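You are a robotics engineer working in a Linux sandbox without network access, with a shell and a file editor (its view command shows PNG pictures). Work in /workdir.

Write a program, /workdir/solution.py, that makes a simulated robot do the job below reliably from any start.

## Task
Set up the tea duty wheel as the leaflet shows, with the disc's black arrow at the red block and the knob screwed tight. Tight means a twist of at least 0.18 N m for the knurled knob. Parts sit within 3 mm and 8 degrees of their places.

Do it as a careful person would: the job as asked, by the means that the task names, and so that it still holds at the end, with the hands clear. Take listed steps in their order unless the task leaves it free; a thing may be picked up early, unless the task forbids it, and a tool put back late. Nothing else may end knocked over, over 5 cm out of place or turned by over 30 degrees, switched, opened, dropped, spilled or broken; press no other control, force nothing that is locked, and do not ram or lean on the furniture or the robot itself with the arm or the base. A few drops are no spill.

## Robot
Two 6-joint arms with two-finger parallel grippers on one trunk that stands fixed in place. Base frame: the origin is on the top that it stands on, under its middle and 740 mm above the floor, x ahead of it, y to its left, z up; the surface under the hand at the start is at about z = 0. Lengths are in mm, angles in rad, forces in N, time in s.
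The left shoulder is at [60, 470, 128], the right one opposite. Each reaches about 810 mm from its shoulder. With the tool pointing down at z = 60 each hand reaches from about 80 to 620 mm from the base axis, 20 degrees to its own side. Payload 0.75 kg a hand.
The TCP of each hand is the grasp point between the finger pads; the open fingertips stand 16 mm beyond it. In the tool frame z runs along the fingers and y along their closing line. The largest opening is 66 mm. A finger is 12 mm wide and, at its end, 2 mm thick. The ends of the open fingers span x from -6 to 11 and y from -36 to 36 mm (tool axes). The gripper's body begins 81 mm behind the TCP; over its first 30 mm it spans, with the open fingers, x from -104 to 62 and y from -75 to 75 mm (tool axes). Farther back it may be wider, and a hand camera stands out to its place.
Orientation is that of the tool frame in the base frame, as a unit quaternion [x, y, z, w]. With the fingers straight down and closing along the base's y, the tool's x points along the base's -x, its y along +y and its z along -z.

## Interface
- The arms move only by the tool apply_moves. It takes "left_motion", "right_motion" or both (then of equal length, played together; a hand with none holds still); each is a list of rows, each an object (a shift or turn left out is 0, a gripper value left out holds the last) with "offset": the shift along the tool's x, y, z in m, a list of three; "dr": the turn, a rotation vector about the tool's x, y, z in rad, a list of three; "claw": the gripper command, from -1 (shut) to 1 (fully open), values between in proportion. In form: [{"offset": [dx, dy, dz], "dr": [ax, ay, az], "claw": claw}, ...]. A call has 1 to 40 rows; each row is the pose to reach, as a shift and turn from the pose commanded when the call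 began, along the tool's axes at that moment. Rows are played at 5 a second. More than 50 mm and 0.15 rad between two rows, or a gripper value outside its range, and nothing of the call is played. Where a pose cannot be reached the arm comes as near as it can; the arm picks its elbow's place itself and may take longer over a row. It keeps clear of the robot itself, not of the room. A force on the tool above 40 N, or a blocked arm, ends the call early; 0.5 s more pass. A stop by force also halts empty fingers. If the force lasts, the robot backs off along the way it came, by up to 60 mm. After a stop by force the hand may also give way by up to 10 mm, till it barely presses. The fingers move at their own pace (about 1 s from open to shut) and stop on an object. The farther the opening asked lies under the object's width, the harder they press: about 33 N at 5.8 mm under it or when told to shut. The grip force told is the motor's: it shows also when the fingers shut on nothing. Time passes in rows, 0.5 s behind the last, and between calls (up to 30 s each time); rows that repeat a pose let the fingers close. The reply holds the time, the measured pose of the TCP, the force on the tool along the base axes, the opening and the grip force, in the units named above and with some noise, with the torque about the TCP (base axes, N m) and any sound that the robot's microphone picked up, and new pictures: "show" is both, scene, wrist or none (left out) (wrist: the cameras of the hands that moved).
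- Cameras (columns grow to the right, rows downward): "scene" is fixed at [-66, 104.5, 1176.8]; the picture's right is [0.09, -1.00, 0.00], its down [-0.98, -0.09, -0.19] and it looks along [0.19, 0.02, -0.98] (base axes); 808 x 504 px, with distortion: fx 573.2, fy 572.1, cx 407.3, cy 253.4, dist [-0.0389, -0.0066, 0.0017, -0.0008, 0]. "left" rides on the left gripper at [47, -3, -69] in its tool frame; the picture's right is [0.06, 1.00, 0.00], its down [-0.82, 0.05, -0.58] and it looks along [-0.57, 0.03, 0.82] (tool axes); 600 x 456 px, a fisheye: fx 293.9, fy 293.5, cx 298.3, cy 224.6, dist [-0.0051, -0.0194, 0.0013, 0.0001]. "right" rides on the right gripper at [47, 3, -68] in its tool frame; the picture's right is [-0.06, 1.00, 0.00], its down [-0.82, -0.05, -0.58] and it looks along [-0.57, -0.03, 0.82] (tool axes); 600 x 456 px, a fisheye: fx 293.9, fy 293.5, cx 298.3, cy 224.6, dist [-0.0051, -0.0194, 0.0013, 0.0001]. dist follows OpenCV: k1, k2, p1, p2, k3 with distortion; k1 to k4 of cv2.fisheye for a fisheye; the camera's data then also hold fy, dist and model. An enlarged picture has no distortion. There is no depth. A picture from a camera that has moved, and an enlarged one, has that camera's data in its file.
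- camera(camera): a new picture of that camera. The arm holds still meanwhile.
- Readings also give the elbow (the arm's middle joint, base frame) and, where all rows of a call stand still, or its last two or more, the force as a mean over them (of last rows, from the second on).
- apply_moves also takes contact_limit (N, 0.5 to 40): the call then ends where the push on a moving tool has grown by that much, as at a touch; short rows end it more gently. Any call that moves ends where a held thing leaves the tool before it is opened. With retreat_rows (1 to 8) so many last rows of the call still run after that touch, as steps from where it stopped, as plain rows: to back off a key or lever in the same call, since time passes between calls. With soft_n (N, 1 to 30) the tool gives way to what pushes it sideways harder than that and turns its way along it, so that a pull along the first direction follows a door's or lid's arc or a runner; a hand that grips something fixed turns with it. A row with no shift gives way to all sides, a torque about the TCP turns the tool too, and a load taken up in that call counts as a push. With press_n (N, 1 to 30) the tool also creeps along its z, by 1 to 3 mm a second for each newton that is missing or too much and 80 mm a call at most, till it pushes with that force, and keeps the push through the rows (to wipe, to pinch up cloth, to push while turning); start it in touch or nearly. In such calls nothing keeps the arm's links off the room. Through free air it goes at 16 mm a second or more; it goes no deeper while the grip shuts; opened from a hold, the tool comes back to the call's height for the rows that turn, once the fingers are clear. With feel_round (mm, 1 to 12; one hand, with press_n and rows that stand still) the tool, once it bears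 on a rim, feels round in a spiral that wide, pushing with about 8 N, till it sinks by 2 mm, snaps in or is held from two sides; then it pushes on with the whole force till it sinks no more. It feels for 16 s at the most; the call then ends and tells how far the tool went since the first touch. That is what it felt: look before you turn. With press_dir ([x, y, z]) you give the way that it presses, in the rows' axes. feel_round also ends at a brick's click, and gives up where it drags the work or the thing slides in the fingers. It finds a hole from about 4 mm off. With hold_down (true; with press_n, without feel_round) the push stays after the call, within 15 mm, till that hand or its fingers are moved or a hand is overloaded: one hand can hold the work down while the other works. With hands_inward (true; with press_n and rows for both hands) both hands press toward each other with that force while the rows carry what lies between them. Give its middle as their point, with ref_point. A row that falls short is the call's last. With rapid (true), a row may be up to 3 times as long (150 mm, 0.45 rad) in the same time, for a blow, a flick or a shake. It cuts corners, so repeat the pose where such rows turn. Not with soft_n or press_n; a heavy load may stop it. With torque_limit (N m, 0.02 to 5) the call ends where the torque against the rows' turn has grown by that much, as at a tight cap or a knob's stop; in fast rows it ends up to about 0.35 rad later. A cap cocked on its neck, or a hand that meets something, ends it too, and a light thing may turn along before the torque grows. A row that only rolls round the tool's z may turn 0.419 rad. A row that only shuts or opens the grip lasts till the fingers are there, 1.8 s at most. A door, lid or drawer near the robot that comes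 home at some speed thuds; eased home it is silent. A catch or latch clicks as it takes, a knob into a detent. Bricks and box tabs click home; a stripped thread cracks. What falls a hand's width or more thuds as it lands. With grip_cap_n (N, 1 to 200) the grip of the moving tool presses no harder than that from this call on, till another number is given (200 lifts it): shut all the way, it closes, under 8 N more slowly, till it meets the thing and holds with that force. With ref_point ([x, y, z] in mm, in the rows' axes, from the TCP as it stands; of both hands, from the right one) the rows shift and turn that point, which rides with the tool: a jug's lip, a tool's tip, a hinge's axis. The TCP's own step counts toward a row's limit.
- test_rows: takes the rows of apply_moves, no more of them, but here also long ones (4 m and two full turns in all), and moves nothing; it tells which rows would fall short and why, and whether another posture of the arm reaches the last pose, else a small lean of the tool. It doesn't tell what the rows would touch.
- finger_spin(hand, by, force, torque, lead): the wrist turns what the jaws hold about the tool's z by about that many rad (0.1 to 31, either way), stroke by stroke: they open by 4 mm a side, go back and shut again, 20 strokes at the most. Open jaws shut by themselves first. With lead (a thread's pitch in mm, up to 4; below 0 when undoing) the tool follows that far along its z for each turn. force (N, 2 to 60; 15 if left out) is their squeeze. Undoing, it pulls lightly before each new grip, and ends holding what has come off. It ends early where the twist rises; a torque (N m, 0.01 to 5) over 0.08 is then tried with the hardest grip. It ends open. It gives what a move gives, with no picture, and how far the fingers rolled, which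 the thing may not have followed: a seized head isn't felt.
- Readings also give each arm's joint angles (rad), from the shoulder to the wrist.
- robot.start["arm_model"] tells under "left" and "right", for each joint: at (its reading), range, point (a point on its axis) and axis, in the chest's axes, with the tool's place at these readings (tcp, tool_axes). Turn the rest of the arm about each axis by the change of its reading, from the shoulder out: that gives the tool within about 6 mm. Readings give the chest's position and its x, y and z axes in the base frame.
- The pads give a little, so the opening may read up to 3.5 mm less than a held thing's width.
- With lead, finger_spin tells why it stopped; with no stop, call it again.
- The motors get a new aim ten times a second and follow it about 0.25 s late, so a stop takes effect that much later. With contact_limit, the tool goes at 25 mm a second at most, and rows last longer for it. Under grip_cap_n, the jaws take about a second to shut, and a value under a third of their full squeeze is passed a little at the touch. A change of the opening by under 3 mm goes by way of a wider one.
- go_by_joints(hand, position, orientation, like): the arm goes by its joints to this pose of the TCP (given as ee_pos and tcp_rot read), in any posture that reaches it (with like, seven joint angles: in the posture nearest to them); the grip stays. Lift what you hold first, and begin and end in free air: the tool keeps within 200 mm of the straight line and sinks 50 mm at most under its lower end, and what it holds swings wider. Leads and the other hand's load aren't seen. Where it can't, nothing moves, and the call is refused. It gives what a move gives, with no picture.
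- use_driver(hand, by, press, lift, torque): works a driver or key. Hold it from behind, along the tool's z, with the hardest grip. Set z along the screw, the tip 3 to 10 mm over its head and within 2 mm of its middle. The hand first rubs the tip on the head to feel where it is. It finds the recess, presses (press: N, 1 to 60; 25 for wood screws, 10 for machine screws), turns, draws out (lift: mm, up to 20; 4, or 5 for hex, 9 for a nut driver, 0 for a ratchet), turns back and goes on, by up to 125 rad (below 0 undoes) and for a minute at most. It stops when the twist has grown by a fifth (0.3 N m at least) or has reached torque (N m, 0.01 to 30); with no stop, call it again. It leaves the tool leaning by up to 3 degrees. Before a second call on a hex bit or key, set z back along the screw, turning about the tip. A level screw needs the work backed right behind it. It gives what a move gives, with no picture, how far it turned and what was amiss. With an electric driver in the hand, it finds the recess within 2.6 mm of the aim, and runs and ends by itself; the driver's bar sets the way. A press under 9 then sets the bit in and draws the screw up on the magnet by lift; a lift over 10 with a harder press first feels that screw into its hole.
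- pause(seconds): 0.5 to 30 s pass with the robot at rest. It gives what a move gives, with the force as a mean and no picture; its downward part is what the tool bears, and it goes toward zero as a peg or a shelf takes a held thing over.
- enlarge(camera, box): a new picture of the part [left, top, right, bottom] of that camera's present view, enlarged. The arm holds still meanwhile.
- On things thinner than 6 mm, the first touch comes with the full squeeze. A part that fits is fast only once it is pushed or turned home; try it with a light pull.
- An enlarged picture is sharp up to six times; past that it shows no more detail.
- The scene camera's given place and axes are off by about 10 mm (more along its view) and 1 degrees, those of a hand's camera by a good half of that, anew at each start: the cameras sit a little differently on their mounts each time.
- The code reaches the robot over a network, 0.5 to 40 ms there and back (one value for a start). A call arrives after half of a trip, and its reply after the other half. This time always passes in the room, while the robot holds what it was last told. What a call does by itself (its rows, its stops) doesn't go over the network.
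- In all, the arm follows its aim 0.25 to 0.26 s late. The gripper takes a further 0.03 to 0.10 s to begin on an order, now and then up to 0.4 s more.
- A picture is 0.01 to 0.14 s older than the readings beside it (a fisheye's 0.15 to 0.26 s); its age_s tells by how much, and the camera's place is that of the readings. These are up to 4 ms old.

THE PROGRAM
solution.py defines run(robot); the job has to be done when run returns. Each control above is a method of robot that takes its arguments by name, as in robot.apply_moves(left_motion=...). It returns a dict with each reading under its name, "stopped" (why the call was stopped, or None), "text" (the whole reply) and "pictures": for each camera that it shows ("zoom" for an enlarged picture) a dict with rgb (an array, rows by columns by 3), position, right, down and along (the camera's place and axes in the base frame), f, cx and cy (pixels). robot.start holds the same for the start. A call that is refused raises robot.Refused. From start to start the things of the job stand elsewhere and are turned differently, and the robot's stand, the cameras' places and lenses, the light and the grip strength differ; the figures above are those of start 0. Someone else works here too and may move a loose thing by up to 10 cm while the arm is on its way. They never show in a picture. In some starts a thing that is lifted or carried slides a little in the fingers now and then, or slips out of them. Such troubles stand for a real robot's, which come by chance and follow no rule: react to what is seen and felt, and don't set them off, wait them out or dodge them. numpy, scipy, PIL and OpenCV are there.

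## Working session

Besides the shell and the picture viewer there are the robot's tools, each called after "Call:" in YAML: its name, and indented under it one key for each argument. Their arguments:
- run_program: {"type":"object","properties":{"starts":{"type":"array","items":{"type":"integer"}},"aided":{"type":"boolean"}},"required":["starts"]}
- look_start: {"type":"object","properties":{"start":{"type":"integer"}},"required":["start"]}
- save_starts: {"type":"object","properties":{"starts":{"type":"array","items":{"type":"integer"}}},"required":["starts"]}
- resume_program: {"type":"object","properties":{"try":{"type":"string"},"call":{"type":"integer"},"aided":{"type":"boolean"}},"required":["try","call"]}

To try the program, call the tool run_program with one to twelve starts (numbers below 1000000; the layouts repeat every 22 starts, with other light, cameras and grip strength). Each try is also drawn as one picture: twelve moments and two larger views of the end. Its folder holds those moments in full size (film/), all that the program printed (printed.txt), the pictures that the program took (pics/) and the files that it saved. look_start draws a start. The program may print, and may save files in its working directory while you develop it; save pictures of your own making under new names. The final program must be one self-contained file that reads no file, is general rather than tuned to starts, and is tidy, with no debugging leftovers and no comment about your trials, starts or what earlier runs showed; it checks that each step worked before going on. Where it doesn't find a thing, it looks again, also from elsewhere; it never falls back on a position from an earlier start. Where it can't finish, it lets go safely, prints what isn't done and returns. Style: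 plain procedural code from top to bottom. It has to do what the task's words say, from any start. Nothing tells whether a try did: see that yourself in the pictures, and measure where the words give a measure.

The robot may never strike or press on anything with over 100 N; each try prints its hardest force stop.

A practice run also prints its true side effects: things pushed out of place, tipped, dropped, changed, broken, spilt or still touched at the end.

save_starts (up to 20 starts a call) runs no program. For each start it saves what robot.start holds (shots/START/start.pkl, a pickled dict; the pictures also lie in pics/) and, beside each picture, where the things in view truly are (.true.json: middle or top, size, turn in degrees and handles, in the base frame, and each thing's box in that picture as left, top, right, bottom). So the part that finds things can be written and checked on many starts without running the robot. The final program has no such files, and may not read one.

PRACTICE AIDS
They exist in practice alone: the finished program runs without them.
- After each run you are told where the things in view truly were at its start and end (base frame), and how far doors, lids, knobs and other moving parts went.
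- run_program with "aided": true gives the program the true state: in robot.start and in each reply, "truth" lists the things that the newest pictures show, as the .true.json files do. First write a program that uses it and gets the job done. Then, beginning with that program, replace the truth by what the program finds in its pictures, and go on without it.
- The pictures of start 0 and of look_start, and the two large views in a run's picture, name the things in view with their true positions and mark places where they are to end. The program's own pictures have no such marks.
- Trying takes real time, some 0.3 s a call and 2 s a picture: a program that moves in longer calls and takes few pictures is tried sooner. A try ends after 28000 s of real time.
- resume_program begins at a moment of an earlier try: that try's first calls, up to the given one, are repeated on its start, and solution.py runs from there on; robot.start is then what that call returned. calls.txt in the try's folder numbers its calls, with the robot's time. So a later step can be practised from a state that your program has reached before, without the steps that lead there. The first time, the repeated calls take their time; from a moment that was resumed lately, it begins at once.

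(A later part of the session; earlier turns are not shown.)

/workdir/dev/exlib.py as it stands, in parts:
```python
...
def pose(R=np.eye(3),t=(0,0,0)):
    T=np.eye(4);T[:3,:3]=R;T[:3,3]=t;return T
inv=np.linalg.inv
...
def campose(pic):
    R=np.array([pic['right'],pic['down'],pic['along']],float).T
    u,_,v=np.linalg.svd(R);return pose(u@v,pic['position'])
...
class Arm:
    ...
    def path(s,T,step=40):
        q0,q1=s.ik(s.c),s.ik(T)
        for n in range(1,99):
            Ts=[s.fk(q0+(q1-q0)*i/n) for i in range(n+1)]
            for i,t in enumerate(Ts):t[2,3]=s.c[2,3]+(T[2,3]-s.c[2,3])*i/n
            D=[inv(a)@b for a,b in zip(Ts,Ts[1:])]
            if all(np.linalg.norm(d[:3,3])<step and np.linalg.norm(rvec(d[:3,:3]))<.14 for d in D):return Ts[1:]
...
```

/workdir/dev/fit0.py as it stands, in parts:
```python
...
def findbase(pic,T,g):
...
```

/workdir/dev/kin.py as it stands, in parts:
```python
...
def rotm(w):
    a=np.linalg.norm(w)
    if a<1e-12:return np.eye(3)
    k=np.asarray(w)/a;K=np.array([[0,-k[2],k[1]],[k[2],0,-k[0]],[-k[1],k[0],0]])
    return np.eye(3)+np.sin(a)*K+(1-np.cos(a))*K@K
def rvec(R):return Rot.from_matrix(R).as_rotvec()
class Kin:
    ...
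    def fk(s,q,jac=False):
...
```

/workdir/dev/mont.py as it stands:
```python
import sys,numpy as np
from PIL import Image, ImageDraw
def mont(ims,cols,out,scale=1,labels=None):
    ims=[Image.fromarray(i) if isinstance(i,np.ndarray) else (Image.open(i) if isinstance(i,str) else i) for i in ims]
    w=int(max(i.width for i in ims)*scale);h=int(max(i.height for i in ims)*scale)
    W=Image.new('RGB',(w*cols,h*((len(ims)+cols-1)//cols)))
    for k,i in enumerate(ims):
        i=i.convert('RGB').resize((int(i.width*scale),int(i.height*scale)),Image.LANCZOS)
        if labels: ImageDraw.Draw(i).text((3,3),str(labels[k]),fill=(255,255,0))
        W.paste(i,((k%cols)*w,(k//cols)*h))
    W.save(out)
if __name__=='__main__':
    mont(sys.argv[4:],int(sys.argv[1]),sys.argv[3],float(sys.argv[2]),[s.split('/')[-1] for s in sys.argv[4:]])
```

View /tmp/a.png

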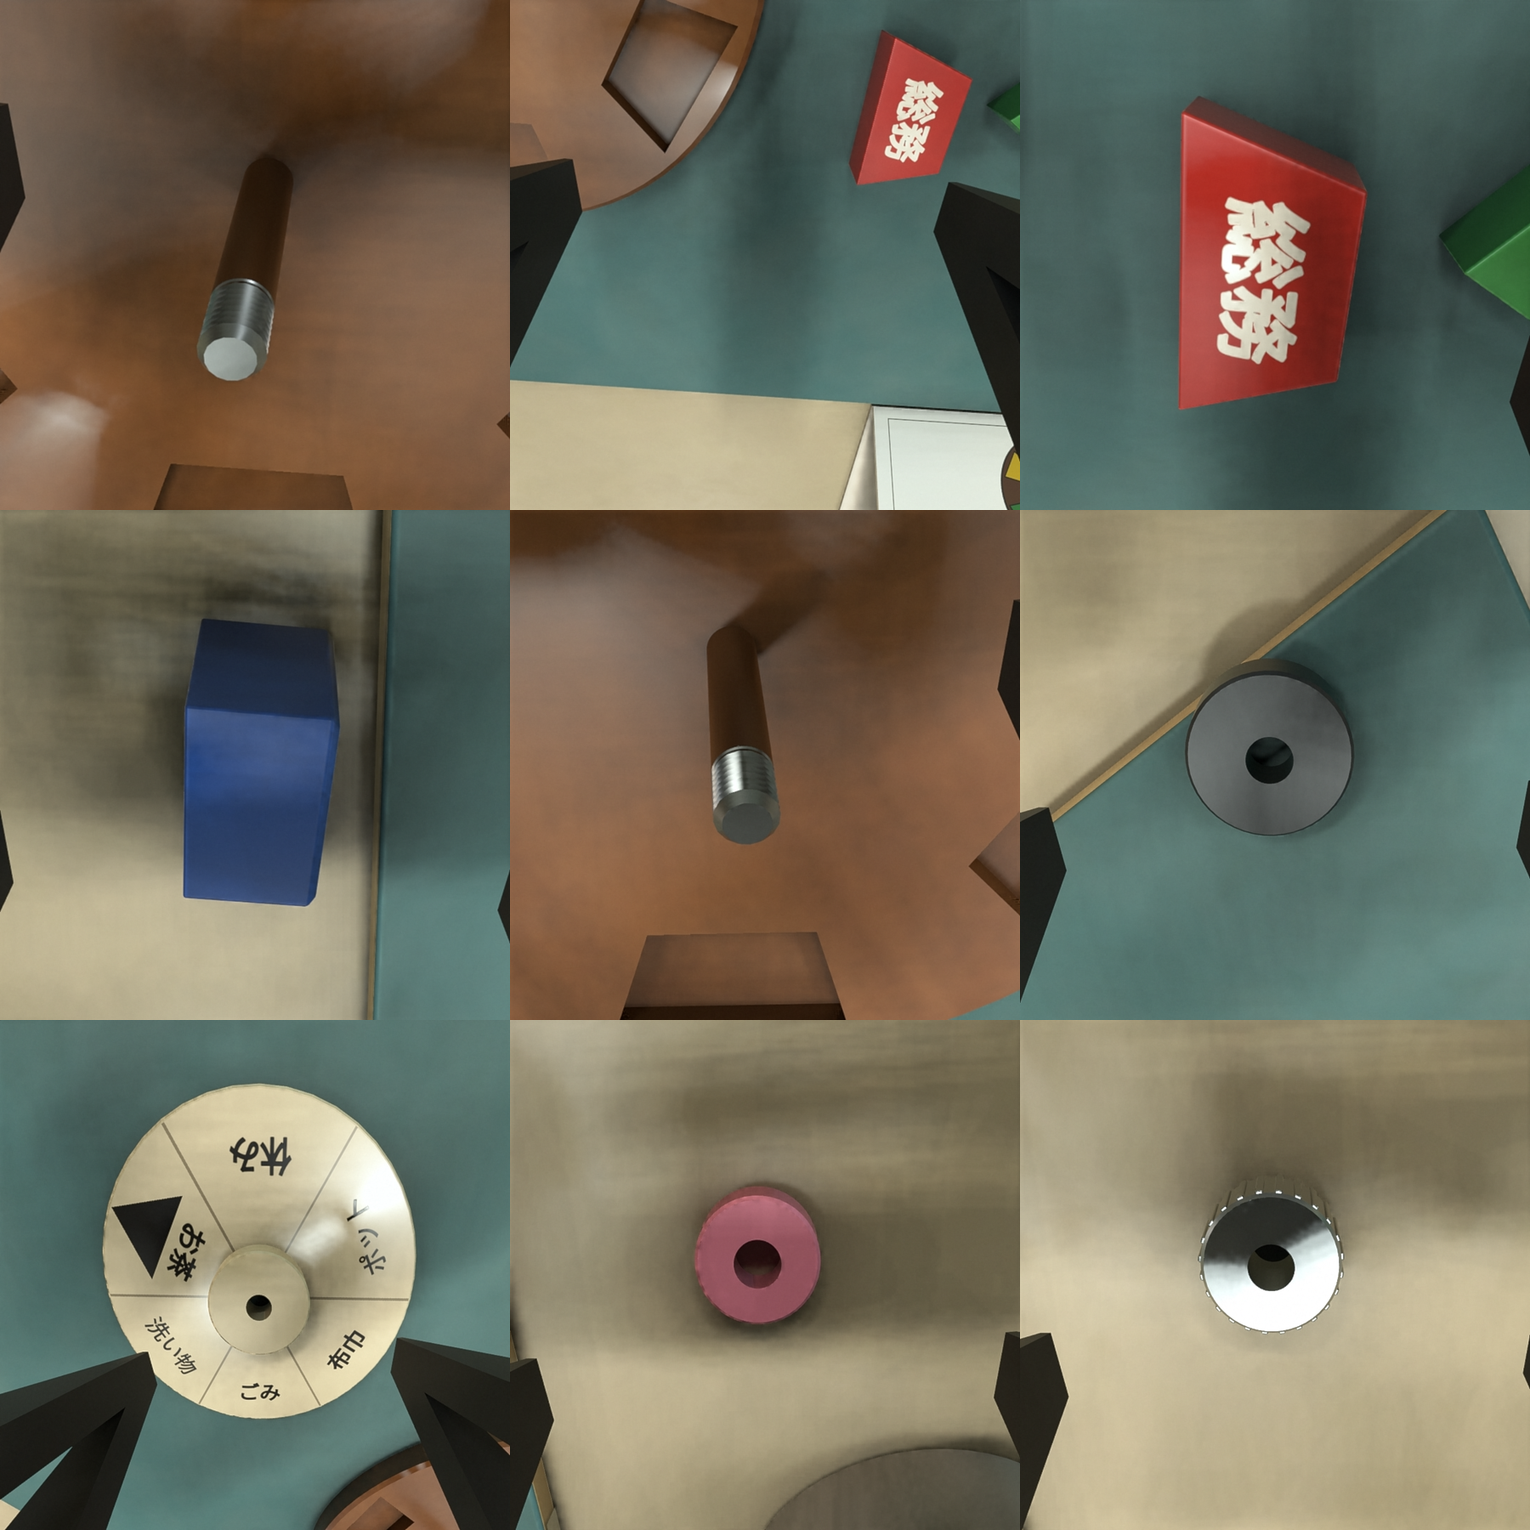

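View /tmp/b.png

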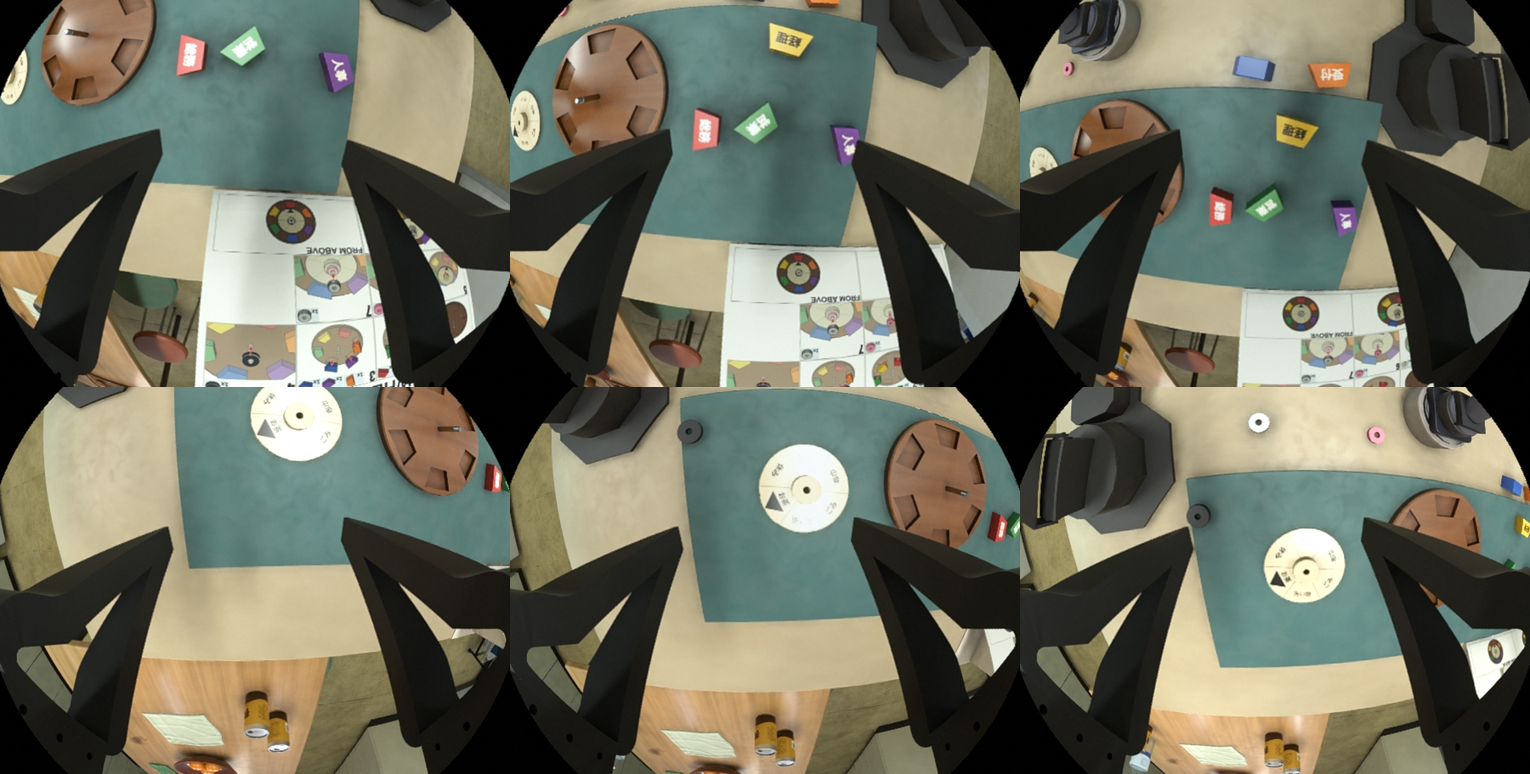

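Call:
run_program:
  starts: [4,6,11,14,19,8,31]
  aided: true

```text
start 4: the program ran to its end; ended at 136 s after 145 calls; force stops 0; side effects: none; picture: runs/008_start4/film.png
truly, at the start (base frame, mm): wheel base middle [223.0, 19.0, 43.0], turned 100.0 degrees; red name block middle [330.0, 185.0, 23.0], turned -82.0 degrees; yellow name block middle [230.0, 290.0, 23.0], turned -65.0 degrees; green name block middle [377.0, 281.0, 23.0], turned 159.0 degrees; blue name block middle [158.0, 220.0, 13.0], turned -68.0 degrees; purple name block middle [367.0, 370.0, 23.0], turned -20.0 degrees; orange name block middle [202.0, 350.0, 23.0], turned -7.0 degrees; black spacer middle [251.0, -334.0, 15.0], turned -85.0 degrees; duty disc middle [346.0, -217.0, 19.0], turned 67.0 degrees; pink washer middle [201.0, -300.0, 15.0], turned 111.0 degrees; knurled knob middle [240.0, -280.0, 19.0], turned -90.0 degrees; teal work board middle [370.0, 20.0, 5.0], turned -90.0 degrees
truly, at the end (base frame, mm): wheel base middle [223.0, 19.0, 43.0], turned 100.0 degrees; red name block middle [330.0, 185.0, 23.0], turned -82.0 degrees; yellow name block middle [230.0, 290.0, 23.0], turned -65.0 degrees; green name block middle [377.0, 281.0, 23.0], turned 159.0 degrees; blue name block middle [158.0, 220.0, 13.0], turned -68.0 degrees; purple name block middle [367.0, 370.0, 23.0], turned -20.0 degrees; orange name block middle [202.0, 350.0, 23.0], turned -7.0 degrees; black spacer middle [251.0, -334.0, 15.0], turned -85.0 degrees; duty disc middle [346.0, -217.0, 19.0], turned 67.0 degrees; pink washer middle [201.0, -300.0, 15.0], turned 111.0 degrees; knurled knob middle [240.0, -280.0, 19.0], turned -90.0 degrees; tea duty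 wheel leaflet middle [643.0, 420.0, 133.0], turned -90.0 degrees
STOP cal None ['right hand out of reach, approached as far as the arm can']

start 6: the program ran to its end; ended at 138 s after 145 calls; force stops 0; side effects: none; picture: runs/008_start6/film.png
truly, at the start (base frame, mm): wheel base middle [215.0, 20.0, 43.0], turned -90.0 degrees; red name block middle [230.0, 185.0, 23.0], turned -82.0 degrees; yellow name block middle [171.0, 249.0, 23.0], turned 178.0 degrees; green name block middle [324.0, 249.0, 23.0], turned 127.0 degrees; blue name block middle [108.0, 177.0, 23.0], turned 115.0 degrees; purple name block middle [311.0, 368.0, 23.0], turned 78.0 degrees; orange name block middle [123.0, 346.0, 23.0], turned 114.0 degrees; black spacer middle [104.0, -339.0, 15.0], turned 172.0 degrees; duty disc middle [252.0, -264.0, 19.0], turned -95.0 degrees; pink washer middle [38.0, -176.0, 5.0], turned -37.0 degrees; knurled knob middle [88.0, -289.0, 11.0], turned -32.0 degrees; tea duty wheel leaflet middle [543.0, 420.0, 133.0], turned -90.0 degrees; teal work board middle [270.0, 20.0, 5.0], turned -90.0 degrees
truly, at the end (base frame, mm): wheel base middle [215.0, 20.0, 43.0], turned -90.0 degrees; red name block middle [230.0, 185.0, 23.0], turned -82.0 degrees; yellow name block middle [171.0, 249.0, 23.0], turned 178.0 degrees; green name block middle [324.0, 249.0, 23.0], turned 127.0 degrees; blue name block middle [108.0, 177.0, 23.0], turned 115.0 degrees; purple name block middle [311.0, 368.0, 23.0], turned 78.0 degrees; orange name block middle [123.0, 346.0, 23.0], turned 114.0 degrees; black spacer middle [104.0, -339.0, 15.0], turned 172.0 degrees; duty disc middle [252.0, -264.0, 19.0], turned -95.0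 degrees; pink washer middle [38.0, -176.0, 5.0], turned -37.0 degrees; knurled knob middle [88.0, -289.0, 11.0], turned -32.0 degrees; tea duty wheel leaflet middle [543.0, 420.0, 133.0], turned -90.0 degrees
STOP cal None ['right hand out of reach, approached as far as the arm can']

start 11: the program ran to its end; ended at 149 s after 148 calls; force stops 0; side effects: none; picture: runs/008_start11/film.png
truly, at the start (base frame, mm): wheel base middle [215.0, 20.0, 43.0], turned -90.0 degrees; red name block middle [230.0, 185.0, 23.0], turned -82.0 degrees; yellow name block middle [138.0, 291.0, 23.0], turned 85.0 degrees; green name block middle [287.0, 208.0, 23.0], turned 101.0 degrees; blue name block middle [66.0, 162.0, 13.0], turned -19.0 degrees; purple name block middle [209.0, 398.0, 20.0], turned -152.0 degrees; orange name block middle [80.0, 310.0, 17.0], turned -102.0 degrees; black spacer middle [95.0, -133.0, 13.0], turned -160.0 degrees; duty disc middle [274.0, -194.0, 19.0], turned 16.0 degrees; pink washer middle [-31.0, -208.0, 5.0], turned -89.0 degrees; knurled knob middle [187.0, -308.0, 19.0], turned -62.0 degrees; teal work board middle [270.0, 20.0, 5.0], turned -90.0 degrees; tea duty wheel leaflet middle [543.0, 420.0, 133.0], turned -90.0 degrees
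truly, at the end (base frame, mm): wheel base middle [215.0, 20.0, 43.0], turned -90.0 degrees; red name block middle [230.0, 185.0, 23.0], turned -82.0 degrees; yellow name block middle [138.0, 291.0, 23.0], turned 85.0 degrees; green name block middle [287.0, 208.0, 23.0], turned 101.0 degrees; blue name block middle [66.0, 162.0, 13.0], turned -19.0 degrees; purple name block middle [209.0, 398.0, 20.0], turned -152.0 degrees; orange name block middle [80.0, 310.0, 17.0], turned -102.0 degrees; black spacer middle [95.0, -133.0, 13.0], turned -160.0 degrees; duty disc middle [274.0, -194.0, 19.0], turned 16.0 degrees; pink washer middle [-31.0, -208.0, 5.0], turned -89.0 degrees; knurled knob middle [187.0, -308.0, 19.0], turned -62.0 degrees; tea duty wheel leaflet middle [543.0, 420.0, 133.0], turned -90.0 degrees
purple [209. 398.  20.] 28 left hand would fall short: row 1 (row 1: the arm would meet the robot's body; short by 59.0 mm and 0.157 rad; no clear posture reaches the last pose from here; it does with the tool turned by [-0.122, 0.227, 0.0] rad about the base axes)
purple [209. 398.  20.] -152 left hand would fall short: row 1 (row 1: the arm would meet the robot's body; short by 58.0 mm and 0.454 rad; no clear posture reaches the last pose from here; it does with the tool turned by [0.227, 0.122, 0.0] rad about the base axes)
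orange [ 80. 310.  17.] -102 left hand would fall short: row 1 (row 1: the arm would meet the robot's body; short by 113.0 mm and 0.506 rad; another posture of the arm reaches the last pose)
orange [ 80. 310.  17.] 78 left hand would fall short: row 1 (row 1: joint 6 at its end (1 is at the shoulder); short by 56.0 mm and 0.663 rad; another posture of the arm reaches the last pose)
STOP cal None ['right hand out of reach, approached as far as the arm can']

start 14: the program ran to its end; ended at 143 s after 146 calls; force stops 0; side effects: none; picture: runs/008_start14/film.png
truly, at the start (base frame, mm): wheel base middle [215.0, 20.0, 43.0], turned -90.0 degrees; red name block middle [259.0, 155.0, 23.0], turned -176.0 degrees; yellow name block middle [83.0, 204.0, 17.0], turned 104.0 degrees; green name block middle [254.0, 258.0, 23.0], turned 163.0 degrees; blue name block middle [150.0, 185.0, 23.0], turned -95.0 degrees; purple name block middle [202.0, 381.0, 23.0], turned 39.0 degrees; orange name block middle [161.0, 310.0, 23.0], turned 98.0 degrees; black spacer middle [-47.0, -191.0, 5.0], turned -26.0 degrees; duty disc middle [259.0, -265.0, 19.0], turned -102.0 degrees; pink washer middle [222.0, -142.0, 15.0], turned 132.0 degrees; knurled knob middle [90.0, -311.0, 12.0], turned -156.0 degrees; teal work board middle [270.0, 20.0, 5.0], turned -90.0 degrees; tea duty wheel leaflet middle [543.0, 420.0, 133.0], turned -90.0 degrees
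truly, at the end (base frame, mm): wheel base middle [215.0, 20.0, 43.0], turned -90.0 degrees; red name block middle [259.0, 155.0, 23.0], turned -176.0 degrees; yellow name block middle [83.0, 204.0, 17.0], turned 104.0 degrees; green name block middle [254.0, 258.0, 23.0], turned 163.0 degrees; blue name block middle [150.0, 185.0, 23.0], turned -95.0 degrees; purple name block middle [202.0, 381.0, 23.0], turned 39.0 degrees; orange name block middle [161.0, 310.0, 23.0], turned 98.0 degrees; black spacer middle [-47.0, -191.0, 5.0], turned -26.0 degrees; duty disc middle [259.0, -265.0, 19.0], turned -102.0 degrees; pink washer middle [222.0, -142.0, 15.0], turned 132.0 degrees; knurled knob middle [90.0, -311.0, 12.0], turned -156.0 degrees; tea duty wheel leaflet middle [543.0, 420.0, 133.0], turned -90.0 degrees
purple [202. 381.  23.] 39 left hand would fall short: row 1 (row 1: the arm would meet the robot's body; short by 17.0 mm and 0.157 rad; no clear posture reaches the last pose from here; it does with the tool turned by [0.035, 0.262, 0.0] rad about the base axes)
purple [202. 381.  23.] 219 left hand would fall short: row 1 (row 1: the arm would meet the robot's body; short by 22.0 mm and 0.07 rad; no clear posture reaches the last pose from here; it does with the tool turned by [0.209, 0.157, 0.0] rad about the base axes)
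STOP cal None ['right hand out of reach, approached as far as the arm can']

start 19: the program ran to its end; ended at 144 s after 148 calls; force stops 0; side effects: none; picture: runs/008_start19/film.png
truly, at the start (base frame, mm): wheel base middle [215.0, 20.0, 43.0], turned -90.0 degrees; red name block middle [274.0, 228.0, 23.0], turned 10.0 degrees; yellow name block middle [76.0, 246.0, 13.0], turned -10.0 degrees; green name block middle [169.0, 267.0, 23.0], turned 168.0 degrees; blue name block middle [86.0, 174.0, 18.0], turned 75.0 degrees; purple name block middle [144.0, 362.0, 23.0], turned -4.0 degrees; orange name block middle [78.0, 321.0, 13.0], turned 106.0 degrees; black spacer middle [4.0, -162.0, 5.0], turned -47.0 degrees; duty disc middle [235.0, -195.0, 19.0], turned 25.0 degrees; pink washer middle [235.0, -322.0, 15.0], turned 6.0 degrees; knurled knob middle [146.0, -328.0, 19.0], turned 157.0 degrees; tea duty wheel leaflet middle [543.0, 420.0, 133.0], turned -90.0 degrees; teal work board middle [270.0, 20.0, 5.0], turned -90.0 degrees
truly, at the end (base frame, mm): wheel base middle [215.0, 20.0, 43.0], turned -90.0 degrees; red name block middle [274.0, 228.0, 23.0], turned 10.0 degrees; yellow name block middle [76.0, 246.0, 13.0], turned -10.0 degrees; green name block middle [169.0, 267.0, 23.0], turned 168.0 degrees; blue name block middle [86.0, 174.0, 18.0], turned 75.0 degrees; purple name block middle [144.0, 362.0, 23.0], turned -4.0 degrees; orange name block middle [78.0, 321.0, 13.0], turned 106.0 degrees; black spacer middle [4.0, -162.0, 5.0], turned -47.0 degrees; duty disc middle [235.0, -195.0, 19.0], turned 25.0 degrees; pink washer middle [235.0, -322.0, 15.0], turned 6.0 degrees; knurled knob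 middle [146.0, -328.0, 19.0], turned 157.0 degrees; tea duty wheel leaflet middle [543.0, 420.0, 133.0], turned -90.0 degrees
purple [144. 362.  23.] -4 left hand would fall short: row 1 (row 1: the arm would meet the robot's body; short by 37.0 mm and 0.279 rad; no clear posture reaches the last pose from here)
purple [144. 362.  23.] 176 left hand would fall short: row 1 (row 1: the arm would meet the robot's body; short by 43.0 mm and 0.262 rad; no clear posture reaches the last pose from here)
STOP purple None ['left hand out of reach, approached as far as the arm can']
orange [ 78. 321.  13.] 286 left hand would fall short: row 1 (row 1: the arm would meet the robot's body; short by 87.0 mm and 1.134 rad; another posture of the arm reaches the last pose)
STOP cal None ['right hand out of reach, approached as far as the arm can']

start 8: the program ran to its end; ended at 148 s after 152 calls; force stops 0; side effects: none; picture: runs/008_start8/film.png
truly, at the start (base frame, mm): wheel base middle [215.0, 20.0, 43.0], turned -90.0 degrees; red name block middle [213.0, 209.0, 23.0], turned 175.0 degrees; yellow name block middle [150.0, 270.0, 23.0], turned -102.0 degrees; green name block middle [230.0, 270.0, 23.0], turned -75.0 degrees; blue name block middle [85.0, 196.0, 19.0], turned -48.0 degrees; purple name block middle [170.0, 359.0, 23.0], turned -35.0 degrees; orange name block middle [58.0, 287.0, 13.0], turned 24.0 degrees; black spacer middle [21.0, -310.0, 5.0], turned 80.0 degrees; duty disc middle [235.0, -195.0, 19.0], turned 25.0 degrees; pink washer middle [-30.0, -78.0, 5.0], turned -162.0 degrees; knurled knob middle [124.0, -347.0, 19.0], turned -104.0 degrees; teal work board middle [270.0, 20.0, 5.0], turned -90.0 degrees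; tea duty wheel leaflet middle [543.0, 420.0, 133.0], turned -90.0 degrees
truly, at the end (base frame, mm): wheel base middle [215.0, 20.0, 43.0], turned -90.0 degrees; red name block middle [213.0, 209.0, 23.0], turned 175.0 degrees; yellow name block middle [150.0, 270.0, 23.0], turned -102.0 degrees; green name block middle [230.0, 270.0, 23.0], turned -75.0 degrees; blue name block middle [85.0, 196.0, 19.0], turned -48.0 degrees; purple name block middle [170.0, 359.0, 23.0], turned -35.0 degrees; orange name block middle [58.0, 287.0, 13.0], turned 24.0 degrees; black spacer middle [21.0, -310.0, 5.0], turned 80.0 degrees; duty disc middle [235.0, -195.0, 19.0], turned 25.0 degrees; pink washer middle [-30.0, -78.0, 5.0], turned -162.0 degrees; knurled knob middle [124.0, -347.0, 19.0], turned -104.0 degrees; tea duty wheel leaflet middle [543.0, 420.0, 133.0], turned -90.0 degrees
STOP cal None ['right hand out of reach, approached as far as the arm can']
pink [-30. -78.   5.] 102 right hand would fall short: row 1 (row 1: the arm would meet the robot's body; short by 71.0 mm and 0.175 rad; no clear posture reaches the last pose from here; it does with the tool turned by [0.052, -0.262, 0.0] rad about the base axes)
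pink [-30. -78.   5.] 147 right hand would fall short: row 1 (row 1: the arm would meet the robot's body; short by 92.0 mm and 0.471 rad; no clear posture reaches the last pose from here)
pink [-30. -78.   5.] 57 right hand would fall short: row 1 (row 1: the arm would meet the robot's body; short by 17.0 mm and 0.0 rad; no clear posture reaches the last pose from here; it does with the tool turned by [-0.052, 0.262, 0.0] rad about the base axes)
pink [-30. -78.   5.] 192 right hand would fall short: row 1 (row 1: the arm would meet the robot's body; short by 52.0 mm and 0.401 rad; no clear posture reaches the last pose from here)
pink [-30. -78.   5.] 12 right hand would fall short: row 1 (row 1: the arm would meet the robot's body; short by 55.0 mm and 0.122 rad; no clear posture reaches the last pose from here)
pink [-30. -78.   5.] 252 right hand would fall short: row 1 (row 1: joint 6 at its end (1 is at the shoulder); short by 55.0 mm and 0.489 rad; no clear posture reaches the last pose from here; it does with the tool turned by [0.087, 0.244, 0.0] rad about the base axes)
STOP pink None ['right hand out of reach, approached as far as the arm can']
STOP pink None ['right hand out of reach, approached as far as the arm can']
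STOP  None ['right hand out of reach, approached as far as the arm can']

start 31: the program ran to its end; ended at 146 s after 147 calls; force stops 0; side effects: none; picture: runs/008_start31/film.png
truly, at the start (base frame, mm): wheel base middle [190.0, -18.0, 43.0], turned -90.0 degrees; red name block middle [176.0, 132.0, 23.0], turned 79.0 degrees; yellow name block middle [137.0, 209.0, 23.0], turned 169.0 degrees; green name block middle [275.0, 194.0, 23.0], turned -32.0 degrees; blue name block middle [125.0, 147.0, 23.0], turned -95.0 degrees; purple name block middle [240.0, 317.0, 23.0], turned -61.0 degrees; orange name block middle [106.0, 345.0, 23.0], turned 148.0 degrees; black spacer middle [-33.0, 166.0, 5.0], turned -12.0 degrees; duty disc middle [243.0, -292.0, 19.0], turned 90.0 degrees; pink washer middle [100.0, -313.0, 15.0], turned -66.0 degrees; knurled knob middle [116.0, -358.0, 19.0], turned 159.0 degrees; teal work board middle [245.0, -18.0, 5.0], turned -90.0 degrees; tea duty wheel leaflet middle [543.0, 420.0, 133.0], turned -90.0 degrees
truly, at the end (base frame, mm): wheel base middle [190.0, -18.0, 43.0], turned -90.0 degrees; red name block middle [176.0, 132.0, 23.0], turned 79.0 degrees; yellow name block middle [137.0, 209.0, 23.0], turned 169.0 degrees; green name block middle [275.0, 194.0, 23.0], turned -32.0 degrees; blue name block middle [125.0, 147.0, 23.0], turned -95.0 degrees; purple name block middle [240.0, 317.0, 23.0], turned -61.0 degrees; orange name block middle [106.0, 345.0, 23.0], turned 148.0 degrees; black spacer middle [-33.0, 166.0, 5.0], turned -12.0 degrees; duty disc middle [243.0, -292.0, 19.0], turned 90.0 degrees; pink washer middle [100.0, -313.0, 15.0], turned -66.0 degrees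; knurled knob middle [116.0, -358.0, 19.0], turned 159.0 degrees; tea duty wheel leaflet middle [543.0, 420.0, 133.0], turned -90.0 degrees
orange [106. 345.  23.] 328 left hand would fall short: row 1 (row 1: the arm would meet the robot's body; short by 29.0 mm and 0.087 rad; no clear posture reaches the last pose from here)
orange [106. 345.  23.] 148 left hand would fall short: row 1 (row 1: the arm would meet the robot's body; short by 50.0 mm and 0.75 rad; no clear posture reaches the last pose from here)
STOP orange None ['left hand out of reach, approached as far as the arm can']
knurled [ 116. -358.   19.] 63 right hand would fall short: row 1 (row 1: the arm would meet the robot's body; short by 9.0 mm and 0.017 rad; no clear posture reaches the last pose from here; it does with the tool turned by [-0.244, -0.087, 0.0] rad about the base axes)
knurled [ 116. -358.   19.] 108 right hand would fall short: row 1 (row 1: the arm would meet the robot's body; short by 42.0 mm and 0.192 rad; no clear posture reaches the last pose from here)
knurled [ 116. -358.   19.] 18 right hand would fall short: row 1 (row 1: the arm would meet the robot's body; short by 49.0 mm and 0.384 rad; no clear posture reaches the last pose from here)
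knurled [ 116. -358.   19.] 153 right hand would fall short: row 1 (row 1: the arm would meet the robot's body; short by 55.0 mm and 0.611 rad; no clear posture reaches the last pose from here)
knurled [ 116. -358.   19.] -26 right hand would fall short: row 1 (row 1: the arm would meet the robot's body; short by 60.0 mm and 0.908 rad; no clear posture reaches the last pose from here)
knurled [ 116. -358.   19.] 213 right hand would fall short: row 1 (row 1: the arm would meet the robot's body; short by 61.0 mm and 1.222 rad; no clear posture reaches the last pose from here)
STOP knurled None ['right hand out of reach, approached as far as the arm can']
```

```bash
cd /workdir; ls -d runs/* | tail -7
```

```text
runs/008_start11
runs/008_start14
runs/008_start19
runs/008_start31
runs/008_start4
runs/008_start6
runs/008_start8
```

```bash
cd /workdir
python3 -c "
import pickle,sys,cv2
sys.path.insert(0,'dev')
from mont import *
ims=[]
for s in ['008_start4','008_start6','008_start11']:
    L=[l for l in pickle.load(open(f'runs/{s}/log.pkl','rb')) if l['kind']=='pic' and l['tag']=='clawz']
    for l in L: ims.append((255*(l['pic']['rgb']/255.)**.5).astype('uint8')[100:500])
mont(ims,3,'/tmp/a.png',.85)
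"
```

```text
(no output)
```

View /tmp/a.png

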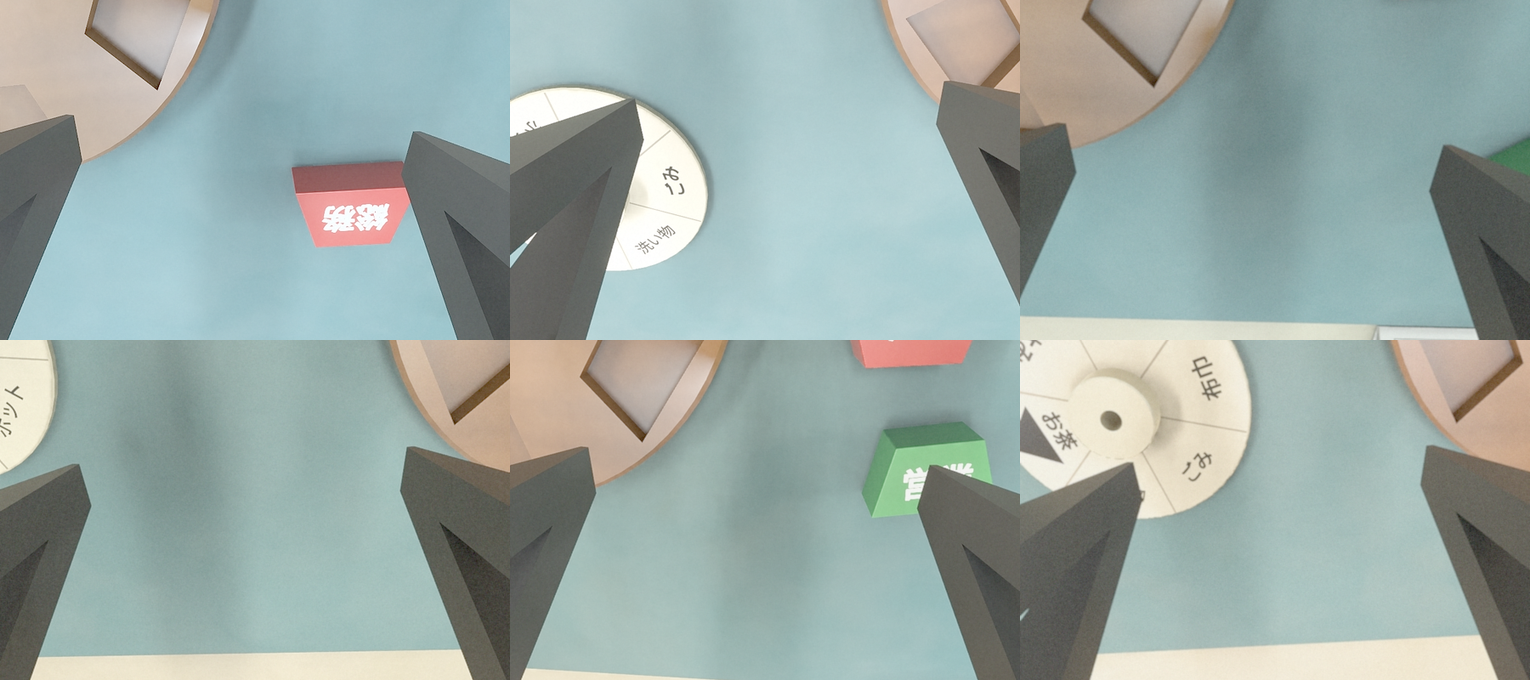

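```bash
cd /workdir; cat > /tmp/t.py <<'E'
import pickle,sys,glob,numpy as np
sys.path.insert(0,'dev')
from fit0 import *
g=np.array([63.4,94.3,17.6,26.5,105,2.1,2.1])
out={}
for d in ['runs/007_start0']+sorted(glob.glob('runs/008_*')):
    A=pickle.load(open(d+'/log.pkl','rb'));st=A[0]['start'];t=[t for t in st['truth'] if t['name']=='wheel base'][0]
    B=pose(rotm([0,0,np.radians(t['yaw']+90)]),t['centre'][:2]+[24])
    for h in ['left','right']:
        obs=[];s=''
        for l in A:
            if l['kind']=='pic' and l['h']==h and l['tag'] in('cal',):
                p=l['pic'];T,res=findbase(p,inv(campose(p))@B,g);n=((res[3]>.2)&(abs(res[4])<.7)).sum();tot=(res[3]>.2).sum()
                s+=f' {n}/{tot}'
                if n>.8*tot and n>150:obs.append(dict(q=l['q'],T=l['T'],cam=campose(p),Tcb=T))
        print(d,h,s);out[d,h]=dict(obs=obs,B=B,model=st['arm_model'][h])
pickle.dump(out,open('dev/calobs.pkl','wb'))
E
python3 /tmp/t.py
cat > /tmp/t2.py <<'E'
import pickle,sys,numpy as np
sys.path.insert(0,'dev')
from fit0 import *
from kin import *
from scipy.optimize import least_squares
np.set_printoptions(precision=2,suppress=True,linewidth=200)
D=pickle.load(open('dev/calobs.pkl','rb'))
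def true(K,q,x,mode):
    p,R,Jc,P,A=K.fk(q,True)
    dq=x[:6].copy()
    if mode>0:
        pts=[(P[1]+P[2])/2,(P[2]+P[4])/2,(P[4]+p)/2];m=[1,1,1]
        tau=[sum(mm*np.cross(pt-P[j],[0,0,-1])@A[j] for mm,pt in list(zip(m,pts))[k:]) for j,k in [(1,0),(2,1)]]
        dq[1]+=x[15]*tau[0]/1000;dq[2]+=x[16]*tau[1]/1000
        dq[4]+=x[17]*np.cross(p-P[4],[0,0,-1])@A[4]/1000;dq[3]+=x[17]*np.cross(p-P[3],[0,0,-1])@A[3]/1000
    p,R=K.fk(q+dq);return pose(R,p)
for mode in [0,1]:
  print('mode',mode)
  for key,d in D.items():
    K=Kin(d['model']);O=d['obs'];M0=inv(O[0]['T'])@O[0]['cam']
    sig=np.r_[[.05]*6,[.012]*3,[6]*3,[.01,.01,2],[.05]*3]
    def f(x,full=False):
        M=M0@pose(rotm(x[6:9]),x[9:12]);B=pose(t=[0,0,x[14]])@d['B']@pose(rotm([0,0,x[12]]));r=[]
        for o in O:
            C=true(K,o['q'],x,mode)@M;W=C@o['Tcb'];E=inv(B)@W
            w=rvec(E[:3,:3]);r.append(np.r_[np.degrees(w)/.15,E[:3,3]/.4])
        r=np.array(r)
        return r if full else np.r_[r.ravel(),x/sig]
    s=least_squares(f,np.zeros(18),x_scale=sig);r=f(s.x,True)
    print(key[0][9:],key[1][0],len(O),'rms deg %.2f mm %.2f'%(np.sqrt((r[:,:3]**2).mean())*.15,np.sqrt((r[:,3:]**2).mean())*.4),np.degrees(s.x[:6]).round(1),np.degrees(s.x[6:9]).round(1),(M0[:3,:3]@s.x[9:12]).round(1),s.x[14].round(1),np.degrees(s.x[15:]).round(1) if mode else '')
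E
python3 /tmp/t2.py
```

```text
runs/007_start0 left  352/355 341/342 327/327 409/418 433/436 445/468 355/356 362/363 253/260 344/350
runs/007_start0 right  357/360 317/320 334/339 396/407 439/448 408/437 332/334 329/333 261/264 344/351
runs/008_start11 left  396/400 378/382 361/362 436/447 466/482 454/468 396/397 408/417 260/269 357/371
runs/008_start11 right  396/398 357/370 378/386 426/429 469/504 394/432 387/396 416/429 260/263 355/381
runs/008_start14 left  340/340 350/351 335/335 366/373 423/452 425/460 331/331 415/417 251/251 353/356
runs/008_start14 right  373/374 331/331 343/343 378/379 450/453 443/464 331/332 376/377 257/257 332/336
runs/008_start19 left  364/364 361/363 366/367 422/427 480/483 437/459 387/387 420/420 254/257 363/373
runs/008_start19 right  419/420 352/355 367/370 425/432 463/494 389/436 388/390 400/405 266/270 379/397
runs/008_start31 left  362/364 339/340 344/345 382/390 455/457 453/467 354/357 373/379 248/252 353/356
runs/008_start31 right  339/342 330/332 337/342 362/363 454/463 447/467 325/327 400/407 258/259 343/362
runs/008_start4 left  396/396 371/371 340/351 436/436 455/462 445/459 379/385 402/403 275/280 340/349
runs/008_start4 right  379/380 340/341 356/363 379/385 431/449 417/439 343/343 400/401 261/264 166/220
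runs/008_start6 left  364/366 341/345 347/351 393/401 436/459 419/468 349/353 401/412 251/252 342/357
runs/008_start6 right  351/353 358/365 355/360 393/394 466/469 436/476 358/367 417/425 255/256 344/368
runs/008_start8 left  373/374 356/357 360/364 402/407 452/463 443/473 350/350 401/411 249/254 366/371
runs/008_start8 right  376/377 320/325 370/375 404/405 469/473 421/449 340/341 399/402 252/253 327/329
mode 0
start0 l 10 rms deg 0.11 mm 0.16 [-0.3 -0.1 -0.   0.6  0.3  0.6] [ 0.2  0.  -0. ] [-8.4  1.9  6.3] 2.9 
start0 r 10 rms deg 0.09 mm 0.27 [ 0.5 -0.   0.2 -0.4 -1.4 -1.3] [-0.4 -0.  -0.1] [-5.2 -1.3 -0.7] 2.6 
start11 l 10 rms deg 0.13 mm 0.55 [-1.5 -0.9  0.6  3.6  1.   0. ] [-0.1  0.6  0.4] [1.5 0.3 1.9] 3.1 
start11 r 10 rms deg 0.12 mm 0.27 [ 0.7 -0.2 -0.2 -0.6 -0.7  0.3] [-0.5  0.3  0.3] [  7.   -1.7 -13.3] 3.4 
start14 l 10 rms deg 0.16 mm 0.62 [ 1.3  1.  -0.2 -4.  -0.6  0.7] [-0.1  0.2  0. ] [ 0.3  4.  -4.3] 0.0 
start14 r 10 rms deg 0.09 mm 0.23 [ 0.6  0.2  0.3 -0.8 -1.3  2.3] [ 0.2 -0.2 -0. ] [-3.4  0.7 -2.2] 1.6 
start19 l 10 rms deg 0.07 mm 0.17 [ 0.6 -0.3 -0.  -1.  -0.7 -3. ] [-0.   0.3  0.4] [1.4 3.2 8.2] 2.2 
start19 r 10 rms deg 0.79 mm 4.17 [-0.8 -2.2  3.7  3.9 -4.  -1.7] [-0.3 -0.1 -0.2] [ 3.1 -2.5 -4.8] -1.5 
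start31 l 10 rms deg 0.15 mm 0.45 [ 0.5  0.4  0.4 -0.5 -1.1 -2.1] [-0.3  0.9  0.8] [-1.1 -0.  -1.6] 2.2 
start31 r 10 rms deg 0.10 mm 0.35 [ 1.3  0.5 -0.6 -2.5 -0.5  2.5] [-0.1  0.1  0.2] [-5.5  0.6  3.2] 1.8 
start4 l 10 rms deg 0.10 mm 0.23 [-1.1 -0.2  0.2  2.   0.6  0.2] [0.3 0.3 0.2] [0.7 1.9 2.2] 0.9 
start4 r 9 rms deg 0.10 mm 0.27 [ 1.8  0.4 -0.4 -2.4 -1.9  0.5] [0.2 0.2 0.3] [ -0.4  -6.7 -11.7] 2.9 
start6 l 10 rms deg 0.10 mm 0.21 [ 1.1  0.4 -0.4 -1.6 -0.5  1. ] [-0.1  0.3  0.1] [ 0.2  3.1 11.8] 2.7 
start6 r 10 rms deg 0.08 mm 0.19 [ 0.8  0.2 -0.1 -1.6 -0.5 -0.1] [-0.2 -0.2 -0.2] [ 1.3  2.6 -2.8] 1.8 
start8 l 10 rms deg 0.10 mm 0.25 [ 0.7  0.3 -0.3 -1.6 -0.1  5.5] [-0.5  0.3 -0.2] [ 3.5 -0.  -0.6] 1.1 
start8 r 10 rms deg 0.10 mm 0.27 [ 1.3 -0.   0.5 -1.8 -2.7  0.8] [-0.4  0.2  0.2] [ 2.4  2.7 -1.9] 2.8 
mode 1
start0 l 10 rms deg 0.10 mm 0.16 [-0.3 -0.  -0.3  0.6  0.3  0.6] [ 0.2  0.  -0. ] [-8.4  1.9  7.4] 1.8 [-0.   0.5  1.1]
start0 r 10 rms deg 0.09 mm 0.25 [ 0.5 -0.2  0.5 -0.4 -1.4 -1.3] [-0.4 -0.  -0.1] [-5.2 -1.3 -0. ] 2.1 [ 0.2 -0.6  0.9]
start11 l 10 rms deg 0.12 mm 0.39 [-1.6 -1.6  1.4  3.6  1.1  0.1] [-0.   0.6  0.4] [1.3 0.2 2.8] 3.4 [ 0.7 -2.   1.4]
start11 r 10 rms deg 0.11 mm 0.22 [ 0.7 -0.4  1.1 -0.5 -0.7  0.3] [-0.5  0.3  0.3] [  6.9  -1.6 -12.4] 2.7 [ 0.1 -2.6  1.2]
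start14 l 10 rms deg 0.13 mm 0.43 [ 1.3  1.9 -0.8 -4.  -0.7  0.6] [-0.2  0.2  0. ] [ 0.6  4.1 -4.5] -1.3 [-0.9  1.5 -0.9]
start14 r 10 rms deg 0.09 mm 0.23 [ 0.6  0.2  0.4 -0.8 -1.3  2.3] [ 0.2 -0.2 -0. ] [-3.4  0.7 -2.2] 1.5 [-0.  -0.4  0. ]
start19 l 10 rms deg 0.07 mm 0.17 [ 0.6 -0.3  0.2 -1.  -0.7 -3. ] [-0.   0.3  0.4] [1.4 3.2 8.3] 2.2 [ 0.  -0.7  0.2]
start19 r 10 rms deg 0.76 mm 3.97 [-0.7  1.1  9.6  3.9 -4.2 -2. ] [-0.6 -0.1 -0.1] [ 4.1 -2.6 -9.6] -1.1 [ -2.7 -13.5  -4.3]
start31 l 10 rms deg 0.15 mm 0.45 [ 0.5  0.4 -0.2 -0.5 -1.  -2.1] [-0.3  0.9  0.8] [-1.1 -0.  -1.2] 1.8 [0.  1.3 0.3]
start31 r 10 rms deg 0.10 mm 0.34 [ 1.3  0.6 -0.6 -2.5 -0.5  2.5] [-0.1  0.1  0.2] [-5.5  0.6  3.9] 1.1 [-0.1 -0.   0.7]
start4 l 10 rms deg 0.10 mm 0.22 [-1.1 -0.2  0.6  2.   0.6  0.2] [0.3 0.3 0.2] [0.7 1.8 1.8] 1.4 [ 0.  -0.8 -0.3]
start4 r 9 rms deg 0.10 mm 0.26 [ 1.8  0.5  0.3 -2.4 -1.9  0.5] [0.2 0.2 0.3] [ -0.4  -6.7 -11.6] 2.7 [-0.  -1.4  0.2]
start6 l 10 rms deg 0.09 mm 0.20 [ 1.1  0.4  0.2 -1.6 -0.5  1. ] [-0.1  0.3  0.1] [ 0.2  3.  12.4] 2.3 [-0.  -1.4  0.8]
start6 r 10 rms deg 0.07 mm 0.19 [ 0.8  0.2  0.4 -1.6 -0.5 -0.1] [-0.2 -0.2 -0.2] [ 1.2  2.7 -2.2] 1.3 [-0.  -1.2  0.8]
start8 l 10 rms deg 0.10 mm 0.20 [ 0.7  0.6 -0.6 -1.6 -0.2  5.5] [-0.5  0.3 -0.2] [ 3.6  0.  -0.8] 0.8 [-0.3  0.6 -0.5]
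start8 r 10 rms deg 0.10 mm 0.26 [ 1.3 -0.2  0.6 -1.8 -2.7  0.8] [-0.3  0.2  0.2] [ 2.3  2.7 -1.1] 2.3 [ 0.2 -0.2  0.9]
```

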